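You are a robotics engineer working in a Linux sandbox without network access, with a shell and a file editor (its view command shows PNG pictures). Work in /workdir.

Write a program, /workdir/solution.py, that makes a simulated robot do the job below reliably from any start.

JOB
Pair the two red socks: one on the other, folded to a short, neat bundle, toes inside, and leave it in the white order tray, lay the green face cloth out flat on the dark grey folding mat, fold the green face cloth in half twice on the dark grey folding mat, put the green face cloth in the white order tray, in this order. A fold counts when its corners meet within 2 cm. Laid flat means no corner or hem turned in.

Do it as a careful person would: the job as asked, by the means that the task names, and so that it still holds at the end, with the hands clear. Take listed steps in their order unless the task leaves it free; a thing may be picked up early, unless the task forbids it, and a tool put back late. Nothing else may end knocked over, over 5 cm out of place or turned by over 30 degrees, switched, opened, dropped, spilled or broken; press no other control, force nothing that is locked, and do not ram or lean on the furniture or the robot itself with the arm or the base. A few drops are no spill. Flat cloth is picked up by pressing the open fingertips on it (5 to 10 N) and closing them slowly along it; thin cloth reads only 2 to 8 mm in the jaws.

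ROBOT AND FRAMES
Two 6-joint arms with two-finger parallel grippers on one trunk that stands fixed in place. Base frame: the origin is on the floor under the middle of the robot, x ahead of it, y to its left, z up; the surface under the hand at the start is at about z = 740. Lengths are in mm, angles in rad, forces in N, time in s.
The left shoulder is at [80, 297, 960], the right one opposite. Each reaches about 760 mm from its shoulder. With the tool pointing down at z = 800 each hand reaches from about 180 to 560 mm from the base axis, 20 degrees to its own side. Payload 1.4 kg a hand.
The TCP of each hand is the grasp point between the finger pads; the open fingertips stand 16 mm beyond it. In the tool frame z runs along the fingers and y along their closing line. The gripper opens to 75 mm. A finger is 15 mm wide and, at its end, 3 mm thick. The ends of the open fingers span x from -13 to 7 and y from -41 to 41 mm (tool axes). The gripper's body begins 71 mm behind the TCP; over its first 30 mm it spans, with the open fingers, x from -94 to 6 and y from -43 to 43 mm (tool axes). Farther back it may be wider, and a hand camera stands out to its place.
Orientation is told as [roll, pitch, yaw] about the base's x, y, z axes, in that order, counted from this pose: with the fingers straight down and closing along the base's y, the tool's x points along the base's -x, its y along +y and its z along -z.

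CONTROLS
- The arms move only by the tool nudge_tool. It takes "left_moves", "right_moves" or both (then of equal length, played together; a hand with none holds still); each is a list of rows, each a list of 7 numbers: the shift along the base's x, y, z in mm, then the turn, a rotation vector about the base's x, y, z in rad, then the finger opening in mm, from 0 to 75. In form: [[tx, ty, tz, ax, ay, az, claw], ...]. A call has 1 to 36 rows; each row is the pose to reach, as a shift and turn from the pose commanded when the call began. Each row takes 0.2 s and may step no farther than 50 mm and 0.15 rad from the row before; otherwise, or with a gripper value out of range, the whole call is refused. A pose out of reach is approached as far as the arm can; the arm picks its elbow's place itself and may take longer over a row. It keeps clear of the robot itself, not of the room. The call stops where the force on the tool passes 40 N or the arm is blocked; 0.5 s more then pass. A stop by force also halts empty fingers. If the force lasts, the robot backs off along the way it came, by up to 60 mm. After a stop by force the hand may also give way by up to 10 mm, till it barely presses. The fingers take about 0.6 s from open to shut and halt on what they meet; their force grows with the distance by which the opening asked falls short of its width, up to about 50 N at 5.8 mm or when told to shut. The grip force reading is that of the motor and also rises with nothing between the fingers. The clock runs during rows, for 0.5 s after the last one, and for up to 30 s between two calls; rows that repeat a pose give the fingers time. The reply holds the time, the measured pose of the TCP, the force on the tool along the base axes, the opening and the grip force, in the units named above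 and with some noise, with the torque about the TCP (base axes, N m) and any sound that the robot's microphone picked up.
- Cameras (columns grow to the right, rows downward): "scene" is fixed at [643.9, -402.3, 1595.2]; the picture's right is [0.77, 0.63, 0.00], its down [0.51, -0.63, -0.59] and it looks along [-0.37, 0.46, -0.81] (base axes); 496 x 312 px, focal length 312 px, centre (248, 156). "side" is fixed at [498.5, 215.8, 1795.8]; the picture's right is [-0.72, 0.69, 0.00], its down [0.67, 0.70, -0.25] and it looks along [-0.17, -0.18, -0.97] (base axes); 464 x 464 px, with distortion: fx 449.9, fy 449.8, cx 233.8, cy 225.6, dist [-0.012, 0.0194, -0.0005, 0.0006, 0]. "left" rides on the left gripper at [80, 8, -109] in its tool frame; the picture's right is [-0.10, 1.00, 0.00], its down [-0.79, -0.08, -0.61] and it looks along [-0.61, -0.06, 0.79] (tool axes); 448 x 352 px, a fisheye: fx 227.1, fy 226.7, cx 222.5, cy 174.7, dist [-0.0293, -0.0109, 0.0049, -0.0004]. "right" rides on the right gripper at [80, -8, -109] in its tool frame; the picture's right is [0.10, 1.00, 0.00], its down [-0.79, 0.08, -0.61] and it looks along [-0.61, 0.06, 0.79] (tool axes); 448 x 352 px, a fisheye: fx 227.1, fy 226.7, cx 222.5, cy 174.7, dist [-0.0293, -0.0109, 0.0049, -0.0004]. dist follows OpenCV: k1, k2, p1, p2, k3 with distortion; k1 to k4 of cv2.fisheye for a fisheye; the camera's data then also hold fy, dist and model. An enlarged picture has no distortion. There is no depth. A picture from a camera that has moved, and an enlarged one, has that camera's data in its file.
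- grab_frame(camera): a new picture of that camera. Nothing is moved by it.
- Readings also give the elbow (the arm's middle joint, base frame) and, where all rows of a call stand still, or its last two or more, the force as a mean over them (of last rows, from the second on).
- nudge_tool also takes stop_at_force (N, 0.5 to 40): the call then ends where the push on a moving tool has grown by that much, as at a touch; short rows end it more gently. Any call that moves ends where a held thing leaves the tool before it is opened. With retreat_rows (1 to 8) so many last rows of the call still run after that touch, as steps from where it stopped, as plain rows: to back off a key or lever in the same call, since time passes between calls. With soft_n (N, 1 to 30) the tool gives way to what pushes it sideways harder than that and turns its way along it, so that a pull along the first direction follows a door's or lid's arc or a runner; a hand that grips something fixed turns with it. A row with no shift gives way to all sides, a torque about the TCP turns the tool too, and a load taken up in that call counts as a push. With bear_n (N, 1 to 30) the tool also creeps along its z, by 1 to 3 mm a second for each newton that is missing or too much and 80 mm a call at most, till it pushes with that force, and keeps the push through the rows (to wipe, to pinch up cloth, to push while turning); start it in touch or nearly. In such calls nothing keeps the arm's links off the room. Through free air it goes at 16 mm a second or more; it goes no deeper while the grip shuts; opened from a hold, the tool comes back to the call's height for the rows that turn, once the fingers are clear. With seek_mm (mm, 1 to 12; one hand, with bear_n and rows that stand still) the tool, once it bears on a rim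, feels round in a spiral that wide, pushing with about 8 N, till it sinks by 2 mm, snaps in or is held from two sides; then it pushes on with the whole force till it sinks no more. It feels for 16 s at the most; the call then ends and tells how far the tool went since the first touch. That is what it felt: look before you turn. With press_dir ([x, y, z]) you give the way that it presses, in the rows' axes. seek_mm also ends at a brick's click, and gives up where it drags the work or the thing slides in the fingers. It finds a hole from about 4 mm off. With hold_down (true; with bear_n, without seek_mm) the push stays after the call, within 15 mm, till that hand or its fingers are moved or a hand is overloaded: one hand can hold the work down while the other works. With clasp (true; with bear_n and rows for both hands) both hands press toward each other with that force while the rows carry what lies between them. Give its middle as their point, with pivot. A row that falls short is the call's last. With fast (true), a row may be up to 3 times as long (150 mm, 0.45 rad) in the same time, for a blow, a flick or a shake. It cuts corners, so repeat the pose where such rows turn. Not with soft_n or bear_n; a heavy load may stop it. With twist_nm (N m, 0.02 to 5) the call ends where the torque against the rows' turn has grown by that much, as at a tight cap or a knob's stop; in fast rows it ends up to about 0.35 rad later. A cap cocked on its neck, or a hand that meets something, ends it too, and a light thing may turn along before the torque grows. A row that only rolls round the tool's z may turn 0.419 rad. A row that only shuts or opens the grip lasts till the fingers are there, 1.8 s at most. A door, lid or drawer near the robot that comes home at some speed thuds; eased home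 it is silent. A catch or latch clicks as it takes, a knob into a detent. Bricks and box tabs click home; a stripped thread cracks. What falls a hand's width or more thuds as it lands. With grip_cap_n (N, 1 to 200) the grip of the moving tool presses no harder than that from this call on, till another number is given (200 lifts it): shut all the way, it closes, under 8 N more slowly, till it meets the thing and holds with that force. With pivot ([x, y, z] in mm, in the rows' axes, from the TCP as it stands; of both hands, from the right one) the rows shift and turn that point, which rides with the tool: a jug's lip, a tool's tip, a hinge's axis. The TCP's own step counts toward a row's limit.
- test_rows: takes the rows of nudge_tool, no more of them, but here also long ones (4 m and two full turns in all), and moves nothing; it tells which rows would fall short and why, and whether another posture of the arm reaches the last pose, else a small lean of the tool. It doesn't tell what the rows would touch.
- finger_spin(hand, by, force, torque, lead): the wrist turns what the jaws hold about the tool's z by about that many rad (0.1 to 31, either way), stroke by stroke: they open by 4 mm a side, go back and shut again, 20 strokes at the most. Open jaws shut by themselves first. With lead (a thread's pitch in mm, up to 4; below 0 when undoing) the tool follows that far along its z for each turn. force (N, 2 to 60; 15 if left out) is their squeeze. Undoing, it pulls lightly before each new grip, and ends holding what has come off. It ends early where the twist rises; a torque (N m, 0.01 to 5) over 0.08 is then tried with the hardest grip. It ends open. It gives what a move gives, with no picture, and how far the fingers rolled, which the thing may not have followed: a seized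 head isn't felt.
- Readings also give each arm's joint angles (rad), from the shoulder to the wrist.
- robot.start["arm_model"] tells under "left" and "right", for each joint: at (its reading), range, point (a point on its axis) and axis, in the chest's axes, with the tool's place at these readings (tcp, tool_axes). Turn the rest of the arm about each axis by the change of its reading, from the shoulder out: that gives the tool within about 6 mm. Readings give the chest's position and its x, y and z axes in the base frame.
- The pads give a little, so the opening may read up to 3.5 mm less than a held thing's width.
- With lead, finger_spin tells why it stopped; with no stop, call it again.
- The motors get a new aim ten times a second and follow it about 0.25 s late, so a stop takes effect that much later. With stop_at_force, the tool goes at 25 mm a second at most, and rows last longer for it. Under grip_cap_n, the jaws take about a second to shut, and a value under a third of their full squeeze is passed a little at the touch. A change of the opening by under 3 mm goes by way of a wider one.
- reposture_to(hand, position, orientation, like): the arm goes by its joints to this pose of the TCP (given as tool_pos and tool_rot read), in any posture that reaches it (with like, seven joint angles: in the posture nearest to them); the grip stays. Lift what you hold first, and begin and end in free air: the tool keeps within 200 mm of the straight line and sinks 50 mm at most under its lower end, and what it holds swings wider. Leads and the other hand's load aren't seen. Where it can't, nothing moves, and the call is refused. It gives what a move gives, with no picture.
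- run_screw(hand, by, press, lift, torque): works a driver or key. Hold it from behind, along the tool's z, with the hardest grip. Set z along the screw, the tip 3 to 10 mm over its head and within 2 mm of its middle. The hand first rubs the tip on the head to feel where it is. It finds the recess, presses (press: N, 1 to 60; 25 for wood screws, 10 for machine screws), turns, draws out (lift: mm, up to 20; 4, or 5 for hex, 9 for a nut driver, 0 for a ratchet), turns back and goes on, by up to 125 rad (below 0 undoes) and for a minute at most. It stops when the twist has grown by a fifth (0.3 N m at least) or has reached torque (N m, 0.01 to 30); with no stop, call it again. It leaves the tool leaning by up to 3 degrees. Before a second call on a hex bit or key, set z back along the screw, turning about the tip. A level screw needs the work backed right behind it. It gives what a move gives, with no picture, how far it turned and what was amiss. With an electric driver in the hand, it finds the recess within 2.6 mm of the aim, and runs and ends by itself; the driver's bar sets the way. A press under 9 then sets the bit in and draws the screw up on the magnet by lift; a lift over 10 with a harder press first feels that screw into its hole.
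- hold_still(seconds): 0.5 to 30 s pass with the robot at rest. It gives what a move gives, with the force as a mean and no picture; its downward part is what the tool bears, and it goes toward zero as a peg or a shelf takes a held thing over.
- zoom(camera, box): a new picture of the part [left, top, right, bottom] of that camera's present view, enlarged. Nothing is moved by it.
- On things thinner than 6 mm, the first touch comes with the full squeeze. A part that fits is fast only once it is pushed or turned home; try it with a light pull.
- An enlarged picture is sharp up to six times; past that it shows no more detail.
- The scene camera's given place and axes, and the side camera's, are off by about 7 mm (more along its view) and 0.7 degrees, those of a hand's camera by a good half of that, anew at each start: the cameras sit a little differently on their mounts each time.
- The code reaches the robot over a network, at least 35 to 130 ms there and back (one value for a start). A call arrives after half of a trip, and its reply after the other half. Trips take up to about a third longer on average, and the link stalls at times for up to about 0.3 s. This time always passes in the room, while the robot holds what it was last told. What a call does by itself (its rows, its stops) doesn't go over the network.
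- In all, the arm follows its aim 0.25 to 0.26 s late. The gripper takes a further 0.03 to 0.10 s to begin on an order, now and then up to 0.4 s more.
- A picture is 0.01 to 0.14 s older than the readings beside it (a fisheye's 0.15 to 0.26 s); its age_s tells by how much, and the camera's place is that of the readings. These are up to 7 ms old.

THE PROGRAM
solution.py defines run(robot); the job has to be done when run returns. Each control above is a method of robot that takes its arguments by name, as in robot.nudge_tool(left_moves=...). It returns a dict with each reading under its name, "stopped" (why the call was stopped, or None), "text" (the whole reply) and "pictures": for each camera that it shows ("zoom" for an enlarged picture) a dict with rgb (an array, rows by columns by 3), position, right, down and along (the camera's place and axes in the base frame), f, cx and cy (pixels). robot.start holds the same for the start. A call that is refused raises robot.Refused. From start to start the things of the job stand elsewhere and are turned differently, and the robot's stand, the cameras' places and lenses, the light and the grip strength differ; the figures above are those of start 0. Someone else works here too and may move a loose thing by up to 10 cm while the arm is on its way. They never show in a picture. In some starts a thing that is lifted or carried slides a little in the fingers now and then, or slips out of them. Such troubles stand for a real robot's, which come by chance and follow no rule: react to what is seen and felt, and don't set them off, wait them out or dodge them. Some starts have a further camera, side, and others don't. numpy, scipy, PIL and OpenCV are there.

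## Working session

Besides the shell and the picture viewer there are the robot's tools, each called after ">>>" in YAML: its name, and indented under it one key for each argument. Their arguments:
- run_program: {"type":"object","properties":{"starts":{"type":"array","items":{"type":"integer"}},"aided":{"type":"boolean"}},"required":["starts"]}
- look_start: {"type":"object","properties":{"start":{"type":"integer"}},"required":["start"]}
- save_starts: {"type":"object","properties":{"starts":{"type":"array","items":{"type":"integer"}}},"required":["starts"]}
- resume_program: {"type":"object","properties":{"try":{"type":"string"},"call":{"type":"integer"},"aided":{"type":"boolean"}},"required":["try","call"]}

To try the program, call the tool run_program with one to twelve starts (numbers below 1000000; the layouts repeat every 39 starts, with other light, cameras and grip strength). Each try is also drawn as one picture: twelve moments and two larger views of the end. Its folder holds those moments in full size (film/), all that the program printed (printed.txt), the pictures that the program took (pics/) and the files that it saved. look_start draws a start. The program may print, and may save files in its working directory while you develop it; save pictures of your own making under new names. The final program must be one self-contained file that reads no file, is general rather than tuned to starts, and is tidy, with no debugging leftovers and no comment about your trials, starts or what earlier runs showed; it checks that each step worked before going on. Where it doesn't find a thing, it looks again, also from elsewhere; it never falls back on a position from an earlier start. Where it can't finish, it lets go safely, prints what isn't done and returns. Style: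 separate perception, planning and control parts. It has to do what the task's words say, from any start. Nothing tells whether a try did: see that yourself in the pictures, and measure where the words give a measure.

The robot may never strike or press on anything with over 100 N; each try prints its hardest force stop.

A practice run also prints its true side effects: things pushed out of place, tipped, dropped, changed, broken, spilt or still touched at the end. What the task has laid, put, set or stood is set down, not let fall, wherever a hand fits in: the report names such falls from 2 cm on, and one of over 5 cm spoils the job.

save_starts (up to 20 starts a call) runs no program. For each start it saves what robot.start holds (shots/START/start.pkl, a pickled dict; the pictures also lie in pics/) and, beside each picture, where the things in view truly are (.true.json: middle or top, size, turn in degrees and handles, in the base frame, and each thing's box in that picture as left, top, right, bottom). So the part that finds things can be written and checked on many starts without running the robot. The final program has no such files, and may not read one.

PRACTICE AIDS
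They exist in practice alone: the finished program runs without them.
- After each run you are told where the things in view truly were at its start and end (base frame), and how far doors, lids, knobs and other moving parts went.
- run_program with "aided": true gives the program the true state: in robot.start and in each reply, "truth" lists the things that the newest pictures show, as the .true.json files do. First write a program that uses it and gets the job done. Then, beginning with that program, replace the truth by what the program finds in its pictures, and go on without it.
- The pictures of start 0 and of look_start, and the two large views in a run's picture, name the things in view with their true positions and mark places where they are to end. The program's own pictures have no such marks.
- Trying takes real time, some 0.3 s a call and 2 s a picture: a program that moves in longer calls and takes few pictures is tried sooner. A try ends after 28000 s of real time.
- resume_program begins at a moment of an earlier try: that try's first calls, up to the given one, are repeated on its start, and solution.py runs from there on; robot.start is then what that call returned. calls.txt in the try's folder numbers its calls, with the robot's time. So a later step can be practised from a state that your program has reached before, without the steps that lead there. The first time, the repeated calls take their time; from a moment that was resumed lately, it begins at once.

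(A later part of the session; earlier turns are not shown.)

```bash
cd /workdir; cat src/p4_plan.py
```

```text
# ======================================================================================
# Planning: where the hands can go
# ======================================================================================

YAWS = np.radians(np.arange(-180, 180, 5.0))
LEANS = np.arange(-0.49, 0.71, 0.07)

LEVEL = np.zeros(3)
CAMERA = np.array([80.0, 0.0, -109.0])      # in the tool frame
CLEAR_VIEW = 0.235                          # the middle of what a hand's camera sees past the fingers, off their line

Grip = namedtuple("Grip", "p yaw lean tilt")    # a pose of the fingertips
Wish = namedtuple("Wish", "p yaws tilt span")   # a point for one finger, a cost for each yaw, the way to the other finger
Plan = namedtuple("Plan", "cost first last")    # each hand's Grip for taking and for setting down
NO_PLAN = Plan(np.inf, None, None)


def cheapest(plans):
    return min(plans, key=lambda plan: plan.cost, default=NO_PLAN)


def tip_pose(grip):
    return Pose(np.asarray(grip.p, float), turn(grip.tilt) @ tool_axes(grip.yaw, grip.lean))


def tilted(way, angle):
    """The turn that tips the top of a hand toward the way."""
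    return level(left_of(way)) * angle


def closing_along(way, weight, most=np.pi):
    """A cost for each yaw that favours a closing line along the way."""
    off = np.abs(wrap(YAWS + np.pi / 2 - heading(way), np.pi))
    return np.where(off < most, weight * off ** 2, np.inf)


class Space:
    """Finds poses that the arms reach, clear of the robot, of each other, of the bench and of the tray."""

    def __init__(self, chains):
        self.chains = chains
        self.tray = None
        self.caution = 8.0      # the least room between a finger and the tray

    def _off_robot(self, balls):
        """Distance from the beam that carries the arms and from the shoulders on it."""
        x, y, z = np.moveaxis(balls[..., :10, :], -1, 0)
        beam = length(np.maximum(np.stack([x - 168, np.abs(y) - 470, z - 935], -1), 0))
        shoulder = length(np.stack([x - 60, np.abs(y) - 300, z - 960], -1)) - 80
        return (np.minimum(beam, shoulder) - Kinematics.RADII[:10]).min(-1)

    def _off_bench(self, balls):
        balls, radii = balls[..., 1:9, :], Kinematics.RADII[1:9]
        floor = MAT_Z + TRAY_HEIGHT * (self.tray.margin(balls) > -radii - 10)
        return (balls[..., 2] - radii - floor).min(-1)

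    def _off_tray(self, tip, span):
        """Distance of the open fingers' lower parts from the tray's wall."""
        outer = np.sign(tip.R[..., :2, 1] @ span)[..., None, None]
        below_rim = MAT_Z + TRAY_HEIGHT + 3 - tip.p[2]
        sides = np.array([[x, y, -up] for up in (0, below_rim) for x in (-10 - up / 4, 10) for y in (-4, length(span) + 4)])
        sides = np.where([False, True, False], outer * sides, sides)
        inside = self.tray.margin(tip.p + sides @ np.swapaxes(tip.R, -1, -2))
        return np.maximum(inside.min(-1) - TRAY_WALL, -inside.max(-1))

    def eased(self, hand, tool):
        """The pose itself or, where the arm cannot take it, one close by."""
        chain = self.chains[hand]
        inward = unit((chain.base - tool.p) * [1, 1, 0])
        roll = chain.solve(tool)[2]
        tool = Pose(tool.p, tool.R @ turn(UP * (np.clip(roll, 0.1 - chain.most_roll, chain.most_roll - 0.1) - roll)))
        tilts = turn(np.multiply.outer(sorted(np.arange(-25, 65) * 0.02, key=abs), np.cross(UP, inward))) @ tool.R
        points = tool.p + (tool.R - tilts) @ TIP
        for pull in range(0, 200, 5):
            _, slack, roll = chain.solve(Pose(points + pull * inward, tilts))
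            fits = (slack > 0.07) & (np.abs(roll) < chain.most_roll - 0.02)
            if fits.any():
                tool = Pose(points[fits.argmax()] + pull * inward, tilts[fits.argmax()])
                break
        for _ in range(20):
            lack = -self._off_robot(chain.balls(tool))
            if lack < 1:
                break
            tool = Pose(tool.p + [lack, 0, 0], tool.R)
        return tool

    def costs(self, hand, wish):
        """The cost of meeting the wish, for each yaw and lean; infinite where it cannot be done."""
        chain, (point, R) = self.chains[hand], tip_pose(Grip(wish.p, *np.meshgrid(YAWS, LEANS, indexing="ij"), wish.tilt))
        tool = tool_at(Pose(point, R))
        outward = unit((tool.p - chain.base) * [1, 1, 0])
        strays = (25 * UP, -8 * UP, level(wish.span) / 2 + 6 * outward - 14 * UP)
        slack = np.min([chain.solve(Pose(tool.p + stray, R))[1] for stray in strays], axis=0)
        slack = np.minimum(slack, chain.most_roll - 0.15 - np.abs(chain.solve(tool)[2]))
        balls = chain.balls(tool)
        room = np.min([self._off_robot(balls), self._off_bench(balls) - 14,
                       self._off_tray(Pose(point, R), wish.span) - self.caution], axis=0)
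        cost = (LEANS - 0.1) ** 2 + 0.3 * np.exp(-np.maximum(slack, 0) / 0.12) + 0.3 * np.exp(-np.maximum(room, 0) / 12)
        return np.where((slack > 0.1) & (room > 0), cost + wish.yaws[:, None], np.inf)

    def hold(self, wishes):
        """The best Grips that meet each hand's wish, and their cost."""
        options = {}
        for hand, wish in wishes.items():
            cost = self.costs(hand, wish)
            best = np.argsort(cost, axis=None)[:120 if len(wishes) > 1 else 1]
            yaws, leans = np.unravel_index(best, cost.shape)
            options[hand] = (cost[yaws, leans], Grip(wish.p, YAWS[yaws], LEANS[leans], wish.tilt))
        total = next(iter(options.values()))[0]
        if len(wishes) > 1:
            left, right = (self.chains[hand].balls(tool_at(tip_pose(options[hand][1]))) for hand in wishes)
            apart = np.array([(length(one[:, None, None] - right) - Kinematics.RADII[:, None, None]
                               - Kinematics.RADII).min((0, 2)) for one in left])
            total = np.add.outer(*(cost for cost, _ in options.values()))
            total = np.where(apart > 0, total + 0.6 * np.exp(-np.maximum(apart, 0) / 15), np.inf)
        chosen = np.unravel_index(total.argmin(), total.shape)
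        return {hand: grip._replace(yaw=grip.yaw[k], lean=grip.lean[k])
                for (hand, (_, grip)), k in zip(options.items(), chosen)}, total.min()

    def carry(self, picks, places, twist=0.0, stiffness=3.0):
        """A Plan for taking something as the picks wish and setting it down, turned by twist, as the places do."""
        wrung = stiffness * (YAWS - YAWS[:, None] - twist) ** 2
        first, cost = self.hold({hand: wish._replace(yaws=wish.yaws + (self.costs(hand, places[hand]).min(1) + wrung).min(1))
                                 for hand, wish in picks.items()})
        if np.isinf(cost):
            return NO_PLAN
        last, more = self.hold({hand: wish._replace(yaws=wish.yaws + stiffness * (YAWS - first[hand].yaw - twist) ** 2)
                                for hand, wish in places.items()})
        return Plan(cost + more, first, last)

    def lookout(self, outline):
        """The hand, and the pose of its fingertips, whose camera shows the outline best from above."""
        yaws, tilts = np.meshgrid(YAWS, np.arange(0, 0.9, 0.05))
        middle = at_height(Rect.around(outline).centre, MAT_Z)
        distance = np.maximum(260, 2.9 * (np.abs(direction(yaws) @ (outline - middle[:2]).T).max(-1) + 22))
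        lens = CAMERA + np.multiply.outer(distance, [-np.sin(CLEAR_VIEW), 0, np.cos(CLEAR_VIEW)])
        hand = HANDS[int(middle[1] < 0)]
        chain = self.chains[hand]
        R = turn(np.multiply.outer(tilts, np.cross(unit((middle - chain.base) * [1, 1, 0]), UP)))
        R = R @ tool_axes(yaws, -CLEAR_VIEW)
        tool = Pose(middle - (R @ lens[..., None])[..., 0], R)
        _, slack, roll = chain.solve(tool)
        fits = (slack > 0.12) & (np.abs(roll) < chain.most_roll - 0.25) & (self._off_robot(chain.balls(tool)) > 20)
        cost = tilts + distance / 500 + 0.03 * np.abs(yaws) + 10 * ~fits
        k = np.unravel_index(cost.argmin(), cost.shape)
        return hand, Pose(tool.p[k] + R[k] @ TIP, R[k])


# ======================================================================================
# Planning: taking fabric by an edge
# ======================================================================================

Edge = namedtuple("Edge", "p out")      # a point on a fabric's edge, and the way that leads off the fabric there

# One finger stands depth inside the edge and the other margin outside it, the hand tipped outward by tilt.
# The edge is carried over an arch that is sag lower than the fabric allows, and let go at height, tipped by back.
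# With all the layers in the jaws, these read at least thick.
Style = namedtuple("Style", "depth margin tilt sag height back thick", defaults=(THINNEST,))
LAYING = Style(24, 9, 0.08, 0, 755, 0.4)
FIRST_FOLD = Style(24, 9, 0.1, 12, 756, 0.3)
SECOND_FOLD = Style(22, 12, 0.15, 20, 762, 0.55, 2.9)
PACKET = Style(26, 12, 0.2, 0, 760, 0.45, 4.5)
SOCK = Style(20, 9, 0.1, 0, 760, 0.3)
TOE_FOLD = Style(30, 12, 0.15, 8, 768, 0.3)
CUFF_FOLD = Style(32, 12, 0.15, 4, 780, 0.4)
BUNDLE = Style(40, 14, 0.17, 0, 764, 0.3, 4.2)

EdgePlan = namedtuple("EdgePlan", "cost first last style edges goals")


def dearer(plan, by):
    return plan._replace(cost=plan.cost + by)


def plan_edges(space, style, edges, goals, twist=None, stiffness=3.0):
    """How each hand takes its edge and brings it to its goal, where it is tipped less if it must be."""
    if twist is None:
        twist = np.mean([wrap(heading(goals[hand].out) - heading(edges[hand].out), np.pi) for hand in edges])
    picks = {hand: Wish(at_height(p - style.depth * out, MAT_Z), closing_along(out, 2.0, 0.6),
                        tilted(out, style.tilt), (style.depth + style.margin) * out) for hand, (p, out) in edges.items()}
    best = NO_PLAN
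    for less in (0, 0.5, 1):
        if best.cost > 2 * less:
            back = (1 - less) * style.back
            places = {hand: Wish(at_height(p - style.depth * out, style.height), closing_along(out, 0.5),
                                 tilted(out, back), 22 * out) for hand, (p, out) in goals.items()}
            plan = EdgePlan(*space.carry(picks, places, twist, stiffness), style._replace(back=back), edges, goals)
            best = cheapest([best, dearer(plan, 2 * less)])
    return best


def plan_one_hand(space, style, edge, goal, twist=None, stiffness=3.0):
    """The best way for either hand to bring the edge to the goal."""
    return cheapest(plan_edges(space, style, {hand: edge}, {hand: goal}, twist, stiffness) for hand in HANDS)


def arch(first, last, top, count=8):
    """Poses along a pointed arch from one grip to another."""
    poses = []
    for angle in np.linspace(0, np.pi, count + 1)[1:]:
        share = (1 - np.cos(angle)) / 2
        rise = top * (np.sin(angle) + 1 - abs(np.cos(angle))) / 2
        p, *attitude = (a + share * (b - a) for a, b in zip(first, last))
        poses.append(tip_pose(Grip(p + rise * UP, *attitude)))
    return poses


# ======================================================================================
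# Planning: the socks
# ======================================================================================

def toe_edge(sock, angle=0.0):
    """The edge at the toe, or so far round the toe's curve toward the sole."""
    ahead = -sock.at(0)[1]
    out = turned(ahead, angle * np.sign(left_of(ahead) @ sock.bulge))
    return Edge(sock.toe + (out - ahead) * sock.width / 2, out)


def cuff_edge(sock, sideways=False):
    """The edge at the cuff's end, or close to it on the side away from the heel."""
    way = sock.at(sock.size)[1]
    out = -left_of(way) * np.sign(left_of(way) @ sock.bulge)
    return Edge(sock.cuff - 24 * way + out * sock.width / 2, out) if sideways else Edge(sock.cuff, way)


def plan_stack(space, socks):
    """Both hands take one sock at its ends and lay it on the other. Returns the plan and the lower sock."""
    best = (NO_PLAN, None)
    for angle, sideways, (upper, lower) in product((0, 0.35, 0.7, -0.7, -1.57), (False, True), permutations(socks)):
        twist = wrap(heading(lower.cuff - lower.toe) - heading(upper.cuff - upper.toe))
        hands = HANDS if lower.toe[1] > lower.cuff[1] else HANDS[::-1]
        edges, goals = ({hand: (toe_edge(sock, angle), cuff_edge(sock, sideways))[hands.index(hand)] for hand in HANDS}
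                        for sock in (upper, lower))
        awkward = 2 * abs(angle) + sideways + abs(lower.heel[0] - 450) / 60
        awkward += max(0, space.tray.margin(lower.points).max() + 35) / 10
        if awkward < best[0].cost and abs(twist) < 1.6 and goals["left"].p[1] - goals["right"].p[1] > 100:
            plan = dearer(plan_edges(space, SOCK, edges, goals, twist), awkward)
            best = (plan, lower) if plan.cost < best[0].cost else best
    return best


def plan_toe_fold(space, pair):
    """The toes are laid just past the heels."""
    crease, onward = (pair.at(pair.size - share * SOCK_LENGTH)[0] for share in (0.68, 0.36))
    way = unit(onward - crease)
    return plan_one_hand(space, TOE_FOLD, toe_edge(pair), Edge(crease + (length(pair.toe - crease) - 10) * way, way))


def plan_cuff_fold(space, pair):
    """The cuffs are laid over the toes, right up to the first fold."""
    way = unit(pair.toe - pair.at(0.45 * pair.size)[0])
    return cheapest(dearer(plan_one_hand(space, style, cuff_edge(pair), Edge(pair.toe + 8 * way, way)), cramped)
                    for cramped, style in ((0, CUFF_FOLD), (0.4, CUFF_FOLD._replace(margin=6, tilt=0.03))))


def plan_spread(space, sight, sock, others, mat, chance):
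    """One hand takes a sock by an end, or else by any edge, and lays it out across a free part of the mat."""
    way = direction(chance.uniform(-np.pi, np.pi))
    plans = []
    for edge, side, doubt in ((toe_edge(sock), -1, 0.2), (cuff_edge(sock), 1, 0), (Edge(sight.rim(way), way), 1, 3)):
        doubt += chance.normal(0, 0.3)
        for x in range(-120, 121, 60):
            lane = np.linspace(mat.centre + [x, 130 * side], mat.centre + [x, -150 * side], 8)
            crowded = max(0, 100 - cKDTree(others).query(lane)[0].min()) if len(others) else 0
            goal = Edge(lane[0], unit(lane[0] - lane[-1]))
            plan = plan_one_hand(space, SOCK, edge, goal, wrap(heading(goal.out) - heading(edge.out)))
            plans.append(dearer(plan, doubt + crowded / 10 + abs(lane[0, 0] - 430) / 300))
    return cheapest(plans)


def plan_bundle(space, bundle, cuffward):
    """A hand takes all layers of the bundle at the cuffs' ends and lays it as far back in the tray as it reaches."""
    tray, best = space.tray, NO_PLAN
    for back, angle in product(range(95, -61, -15), (0, 0.6, -0.6)):
        out, awkward = turned(-cuffward, angle), (95 - back) / 30 + 3 * abs(angle)
        edge = Edge(bundle.rim(out), out)
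        for way in (-tray.axes[0], -tray.axes[1], tray.axes[1]):
            if awkward < best.cost:
                goal = Edge(tray.centre + back * tray.axes[0] + length(edge.p - bundle.centre) * way, way)
                plan = plan_edges(space, BUNDLE, {"left": edge}, {"left": goal}, wrap(heading(way) - heading(out)))
                best = cheapest([best, dearer(plan, awkward + 0.2 * (1 - way @ out))])
    return best


# ======================================================================================
# Planning: the face cloth
# ======================================================================================

def cloth_place(mat, tray):
    """The square on the mat, within reach and clear of the tray, where the cloth is to lie."""
    def badness(square):
        rim = np.concatenate([np.linspace(a, b, 12) for a, b in zip(square.corners, np.roll(square.corners, 1, 0))])
        return (3 * max(0, 10 - mat.margin(rim).min()) + 2 * max(0, 32 + tray.margin(rim).max())
                + 0.3 * abs(square.x - 420) + 0.2 * abs(square.y - mat.y))

    return min((Rect(*(mat.centre + shift), mat.yaw, CLOTH_SIDE, CLOTH_SIDE)
                for shift in product(range(-60, 61, 4), range(-100, 21, 4))), key=badness)


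def hem_at(corner, out):
    """The point close to a corner on that one of its two hems which faces most the given way."""
    normal, along = max(permutations([turned(-corner.inward, sign * np.pi / 4) for sign in (-1, 1)]),
                        key=lambda hems: hems[0] @ out)
    return Edge(corner.p - 16 * along, normal)


def plan_draw(space, heap, goal, leading, chance):
    """One hand takes the heap by a corner, best by one that lies the leading way, or else by any edge."""
    options = [(2 + chance.random(), Edge(heap.rim(way), way)) for way in direction(chance.uniform(0, 7) + np.arange(6))]
    for corner, sign in product(find_corners(heap.outline), (-1, 1)):
        cost = chance.normal(0, 0.1) - 0.3 * corner.score - (corner.p - heap.centre) @ leading / 28000
        options.append((cost, hem_at(corner, sign * left_of(corner.inward))))
    best = NO_PLAN
    for cost, edge in sorted(options, key=lambda option: option[0]):
        if cost < best.cost:
            plan = plan_one_hand(space, LAYING, edge, goal, wrap(heading(goal.out) - heading(edge.out)), 0.1)
            best = cheapest([best, plan._replace(cost=cost + 0.5 * plan.cost)])
    return best


def plan_drag(space, heap, place, chance):
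    """The heap is drawn across the middle of its place."""
    way = unit(place.centre - heap.centre)
    return plan_draw(space, heap, Edge(place.centre + 115 * way, way), place.centre - heap.centre, chance)


def plan_shake_out(space, heap, place, chance):
    """The heap is hung up, so that it falls open, and laid down toward the robot."""
    return plan_draw(space, heap, Edge(place.centre - 150 * place.axes[0], -place.axes[0]), np.zeros(2), chance)


def plan_lift(space, heap, place, chance):
    """Two grips, best at neighbouring corners, by which the cloth is hung up and laid on its place."""
    pairs = []
    for left, right in permutations(find_corners(heap.outline), 2):
        line = left.p - right.p
        span, aside = length(line) / CLOTH_SIDE, (heap.outline - left.p) @ left_of(unit(line))
        if 0.63 < span < 1.08 and line[1] > 60:
            cost = min(aside.max(), -aside.min()) / 60 - left.score - right.score - 0.7 * span
            cost += 0.2 * (np.pi / 2 - heading(line)) ** 2 + max(0, 130 - line[1]) / 60 + chance.normal(0, 0.07)
            pairs.append((cost, left, right, -left_of(unit(line)) * np.sign(aside.max() + aside.min())))
    goals = {hand: Edge(place.centre + [-CLOTH_SIDE / 2 - 10, 123 * SIDE[hand]] @ place.axes, -place.axes[0]) for hand in HANDS}
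    best = NO_PLAN
    for cost, left, right, out in sorted(pairs, key=lambda pair: pair[0])[:8]:
        if cost < best.cost:
            plan = plan_edges(space, LAYING, {"left": hem_at(left, out), "right": hem_at(right, out)}, goals,
                              np.pi / 2 - heading(left.p - right.p), 0.4)
            best = cheapest([best, plan._replace(cost=cost + 0.3 * plan.cost)])
    return best


def plan_second_fold(space, corners):
    """One hand takes the middle of a short side of the folded cloth and lays it on the other."""
    right, left = (corners[0] + corners[1]) / 2, (corners[2] + corners[3]) / 2
    return cheapest(plan_one_hand(space, SECOND_FOLD, Edge(a, unit(a - b)), Edge(b, unit(b - a)))
                    for a, b in permutations((left, right)))


def plan_first_fold(space, corners):
    """Both hands lay the far hem on the near one; they hold it as close to its corners as they can."""
    near_right, far_right, far_left, near_left = corners
    across, out = unit(far_left + near_left - far_right - near_right), unit(far_left + far_right - near_left - near_right)
    best = NO_PLAN
    for inset, less_tilt in product((16, 30, 44), (0, 0.08)):
        awkward = (inset - 16) / 20 + 10 * less_tilt
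        if awkward < best.cost:
            edges = {"left": Edge(far_left - inset * across, out), "right": Edge(far_right + 16 * across, out)}
            goals = {"left": Edge(near_left - inset * across, -out), "right": Edge(near_right + 16 * across, -out)}
            plan = plan_edges(space, FIRST_FOLD._replace(tilt=FIRST_FOLD.tilt - less_tilt), edges, goals)
            best = cheapest([best, dearer(plan, awkward)])
    return best


def plan_packet(space, corners):
    """A hand takes the folded cloth by its open hems and lays it in the near end of the tray."""
    tray, (near_right, far_right, far_left, near_left) = space.tray, corners
    edge = Edge((near_left + near_right) / 2, unit(near_left + near_right - far_left - far_right))
    goal = Edge(tray.centre + [30 - tray.long / 2, 0] @ tray.axes, -tray.axes[0])
    return plan_one_hand(space, PACKET, edge, goal)
```

```bash
cd /workdir; cat src/p5_control.py
```

```text
# ======================================================================================
# Control
# ======================================================================================

STIFFNESS = np.array([70.0, 70.0, 70.0, 30.0, 30.0, 10.0]) * 1000      # of the joints, N mm / rad

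Way = namedtuple("Way", "p R gap", defaults=(None, None, None))


def between(a, b, share):
    return Pose(a.p + share * (b.p - a.p), turn(share * turn_vector(b.R @ a.R.T)) @ a.R)


def rows_needed(a, b, step, twist):
    return max(length(b.p - a.p) / step, length(turn_vector(b.R @ a.R.T)) / twist, 0.1)


class Arm:
    """One arm: its readings, its commanded pose, and both as true poses of the fingertips."""

    def __init__(self, hand, start):
        self.hand = hand
        self.chain = Kinematics(start["arm_model"][hand], np.array(start["chest position"]))
        self.calibration = None
        self.update(start)
        self.command, self.gap, self.sunk = self.read, 75.0, np.zeros(6)

    def update(self, reply):
        rotation = Rotation.from_euler("xyz", reply[self.hand + "_tool_rot"]).as_matrix()
        self.read = Pose(np.array(reply[self.hand + "_tool_pos"]), rotation @ tool_axes(0))
        self.jacobian = self.chain.jacobian(self.read)
        self.opening, self.push = reply[self.hand + "_finger_gap"], reply[self.hand + "_contact_force"][2]

    def _true_tip(self, tool):
        if self.calibration:
            tool = self.calibration.true_tool(self.hand, tool, self.chain.jacobian(tool))
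        return Pose(tool.p + tool.R @ TIP, tool.R)

    @property
    def tip(self):
        """Where the fingertips are."""
        return self._true_tip(self.read)

    @property
    def aim(self):
        """Where the fingertips are told to be."""
        return self._true_tip(self.command)

    def command_for(self, tip):
        command = tool = tool_at(tip)
        for _ in range(2 if self.calibration else 0):
            shift, twist = self.calibration.tool_error(self.hand, self.chain.jacobian(command))
            command = Pose(tool.p - shift, twist.T @ tool.R)
        return command

    def give(self, force):
        """The shift and turn by which the command must lead the tool to push straight down so hard."""
        push = -force * UP
        return self.jacobian @ (self.jacobian.T @ np.r_[push, np.cross(self.read.R @ TIP, push)] / STIFFNESS)


class Body:
    """Moves the hands and takes pictures, all in the calibrated frame."""

    def __init__(self, robot):
        self.robot = robot
        self.arms = {hand: Arm(hand, robot.start) for hand in HANDS}
        self.space = Space({hand: arm.chain for hand, arm in self.arms.items()})
        self.plain = {name: View(picture) for name, picture in robot.start["pictures"].items()}
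        self.fixed = sorted(self.plain.keys() - HANDS, key=lambda name: self.plain[name].axes[2, 2])   # steepest first
        self.calibration = None

    def use(self, calibration):
        self.calibration = calibration
        for arm in self.arms.values():
            arm.calibration = calibration

    def _play(self, rows, **options):
        """Plays rows of (commanded pose, opening) for each hand."""
        for first in range(0, len(next(iter(rows.values()))), 36):
            moves = {}
            for hand in rows:
                start = self.arms[hand].command
                moves[hand + "_moves"] = [np.r_[pose.p - start.p, turn_vector(pose.R @ start.R.T), gap].tolist()
                                          for pose, gap in rows[hand][first:first + 36]]
            try:
                reply = self.robot.nudge_tool(**moves, **options)
            except self.robot.Refused as refusal:
                raise Setback(refusal) from None
            problem = reply["stopped"] or next((key for key in reply if "out of reach" in key), None)
            for hand, arm in self.arms.items():
                arm.update(reply)
                if hand in rows:
                    arm.command, arm.gap = rows[hand][first:first + 36][-1]
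                    if problem:
                        arm.command, arm.sunk = arm.read, np.zeros(6)
            if problem:
                raise (Blocked if "force" in problem or "blocked" in problem else Setback)(problem)

    def move(self, ways, speed=220.0, rest=0):
        """Leads each hand through its list of Ways, in step with the other; what a Way omits is kept."""
        rows = {hand: [(self.arms[hand].command, self.arms[hand].gap)] for hand in ways}
        aims = {hand: self.arms[hand].aim for hand in ways}
        legs = list(zip(*ways.values()))
        for leg, leg_speed in zip(legs, np.broadcast_to(speed, len(legs))):
            spans = {}
            for hand, way in zip(ways, leg):
                aims[hand] = Pose(aims[hand].p if way.p is None else np.asarray(way.p, float),
                                  aims[hand].R if way.R is None else way.R)
                start, gap = rows[hand][-1]
                goal = self.space.eased(hand, self.arms[hand].command_for(aims[hand]))
                spans[hand] = (start, goal, gap, gap if way.gap is None else way.gap)
            count = int(np.ceil(max(max(rows_needed(a, b, 0.2 * leg_speed, 0.13), abs(to - gap) / leg_speed * 5)
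                                    for a, b, gap, to in spans.values())))
            for share in np.arange(1, count + 1) / count:
                poses = {hand: self.space.eased(hand, between(a, b, share)) for hand, (a, b, _, _) in spans.items()}
                pieces = int(np.ceil(max(rows_needed(rows[hand][-1][0], poses[hand], 49, 0.147) for hand in ways)))
                for hand, (_, _, gap, to) in spans.items():
                    last = rows[hand][-1][0]
                    rows[hand] += [(between(last, poses[hand], (k + 1) / pieces), gap + share * (to - gap))
                                   for k in range(pieces)]
        self._play({hand: r[1:] + r[-1:] * rest for hand, r in rows.items()})

    def shift(self, shifts, gap=None, **options):
        self.move({hand: [Way(self.arms[hand].aim.p + shift, None, gap)] for hand, shift in shifts.items()}, **options)

    def close_in(self, targets, tries=1):
        """Goes on by what the fingertips still lack of the targets, which makes up for the soft joints."""
        for _ in range(tries):
            self.shift({hand: target - self.arms[hand].tip.p for hand, target in targets.items()}, speed=100)
            if all(length((target - self.arms[hand].tip.p)[:2]) < 3 for hand, target in targets.items()):
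                return

    def press(self, force, hands, gap=None, rows=2, slides=None, **options):
        """Sets the downward push of the soft arms and leads the fingers to the gap."""
        plan = {}
        for hand in hands:
            arm = self.arms[hand]
            give = arm.give(force) - arm.sunk
            arm.sunk = arm.sunk + give
            plan[arm] = (give + np.r_[slides[hand] if slides else (0, 0), 0, 0, 0, 0], arm.gap if gap is None else gap)
            rows = max(rows, int(np.ceil(length(give[:3]) / 20)))
        self._play({arm.hand: [(Pose(arm.command.p + give[:3] * k / rows + UP * ((rows - k) % 2) * 1.5,
                                     turn(give[3:] * k / rows) @ arm.command.R), arm.gap + (to - arm.gap) * k / rows)
                               for k in range(1, rows + 1)] for arm, (give, to) in plan.items()}, **options)

    def wait(self, seconds):
        reply = self.robot.hold_still(seconds=seconds)
        for arm in self.arms.values():
            arm.update(reply)

    def _in_turn(self, ways, points, far_first):
        """Moves hands that work close to each other one after the other."""
        if len(ways) == 1 or points["left"][1] - points["right"][1] > 200:
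            self.move(ways, rest=2)
            return
        for hand in sorted(ways, key=lambda hand: points[hand][0], reverse=far_first):
            self.move({hand: ways[hand]}, rest=2)

    def hover(self, grips, gap, height=75.0):
        """Brings the open hands over their grips."""
        ways = {}
        for hand, grip in grips.items():
            p, tip = self.arms[hand].aim.p, tip_pose(grip)
            ways[hand] = [Way(at_height(p, max(p[2], 850))), Way(at_height(tip.p, 860), tip.R, gap),
                          Way(tip.p + height * UP, tip.R)]
        self._in_turn(ways, {hand: grip.p for hand, grip in grips.items()}, True)

    def touch(self, grips, force=6.0):
        """Presses the open fingertips on the fabric."""
        ends = {hand: grip.p + UP * (np.abs(tip_pose(grip).R[2, :2]) @ [6, self.arms[hand].gap / 2])
                for hand, grip in grips.items()}
        self.move({hand: [Way(end + 21 * UP, tip_pose(grips[hand]).R)] for hand, end in ends.items()}, rest=1)
        self.close_in(ends)
        if any(self.arms[hand].tip.p[2] > MAT_Z + 30 for hand in grips):
            raise Blocked("the fingers have met something")
        self.press(force, grips)
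        too_hard = [hand for hand in grips if self.arms[hand].push > force + 9]
        if too_hard:
            self.shift(dict.fromkeys(too_hard, 3 * UP))

    def pinch(self, slides, force=6.0):
        """Closes the pressed fingertips slowly along the fabric, then firms the grip and eases the push."""
        self.press(force, slides, 0, 7, slides, grip_cap_n=200)
        self.press(0, slides, grip_cap_n=45)

    def holds(self, hand, thick=THINNEST):
        return self.arms[hand].gap == 0 and self.arms[hand].opening > thick

    def check_hold(self, hands):
        if not all(map(self.holds, hands)):
            raise Setback("the fabric is not in the fingers")

    def park(self, hands=HANDS):
        """Swings the empty hands up and aside, out of the cameras' way; hands that block each other step apart."""
        for _ in range(5):
            places = {hand: self.arms[hand].aim.p for hand in hands}
            with suppress(Setback):
                self._in_turn({hand: [Way(at_height(p, max(p[2], 850))), Way([260, 500 * SIDE[hand], 940], tool_axes(0.0), 40)]
                               for hand, p in places.items()}, places, False)
                return
            for hand in hands:
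                with suppress(Setback):
                    self.shift({hand: np.array([-15, 45 * SIDE[hand], 30])})

    def let_go(self):
        """Sets down on the mat whatever the hands hold, and parks them."""
        holding = [hand for hand in HANDS if self.holds(hand)]
        if len(holding) < len(HANDS):
            empty = [hand for hand in HANDS if hand not in holding]
            with suppress(Setback):
                self.shift(dict.fromkeys(empty, 2 * UP), gap=40)
            self.park(empty)
        for _ in range(3 if holding else 0):
            with suppress(Setback):
                self.move({hand: self._way_down(hand) for hand in holding}, speed=150, rest=1)
                break
        if holding:
            with suppress(Setback):
                self.shift(dict.fromkeys(holding, 2 * UP), gap=45, speed=100)
            self.park(holding)

    def _way_down(self, hand):
        """The way to the nearest point well on the mat and off the tray; what hangs from the hand trails."""
        mat, p = self.calibration.mat, self.arms[hand].tip.p
        spots = Grid(mat.centre - 130, mat.centre + 130, 10.0).xy.reshape(-1, 2)
        spots = spots[self.space.tray.margin(spots) < -60]
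        spot = spots[length(spots - p[:2] + [0.4 * (p[2] - MAT_Z), 0]).argmin()]
        over = max(p[2], 930) if self.space.tray.margin(p) > -20 else p[2]
        return [Way(at_height(p, over)), Way(at_height((p[:2] + spot) / 2, over)), Way(at_height(spot, min(p[2], MAT_Z + 20)))]

    def _true(self, camera, view):
        if not self.calibration:
            return view
        arm = self.arms.get(camera)
        return self.calibration.true_view(camera, view, *((arm.read, arm.jacobian) if arm else ()))

    def raw_picture(self, camera):
        return View(self.robot.grab_frame(camera=camera)["pictures"][camera])

    def picture(self, camera):
        return self._true(camera, self.raw_picture(camera))

    def raw_close_up(self, camera, points, wide=None):
        """An enlarged picture that holds the points; for a hand's camera, its present wide view is needed."""
        wide = wide or self._true(camera, self.plain[camera])
        pixels, size = wide.pixels(points), np.array(wide.rgb.shape[1::-1])
        low, high = np.clip(pixels.min(0), 0, size - 20), np.clip(pixels.max(0), 20, size)
        box = np.r_[low, np.maximum(high, low + 20)].round().astype(int).tolist()
        return View(self.robot.zoom(camera=camera, box=box)["pictures"]["zoom"])

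    def close_up(self, camera, points, wide=None):
        return self._true(camera, self.raw_close_up(camera, points, wide))
```

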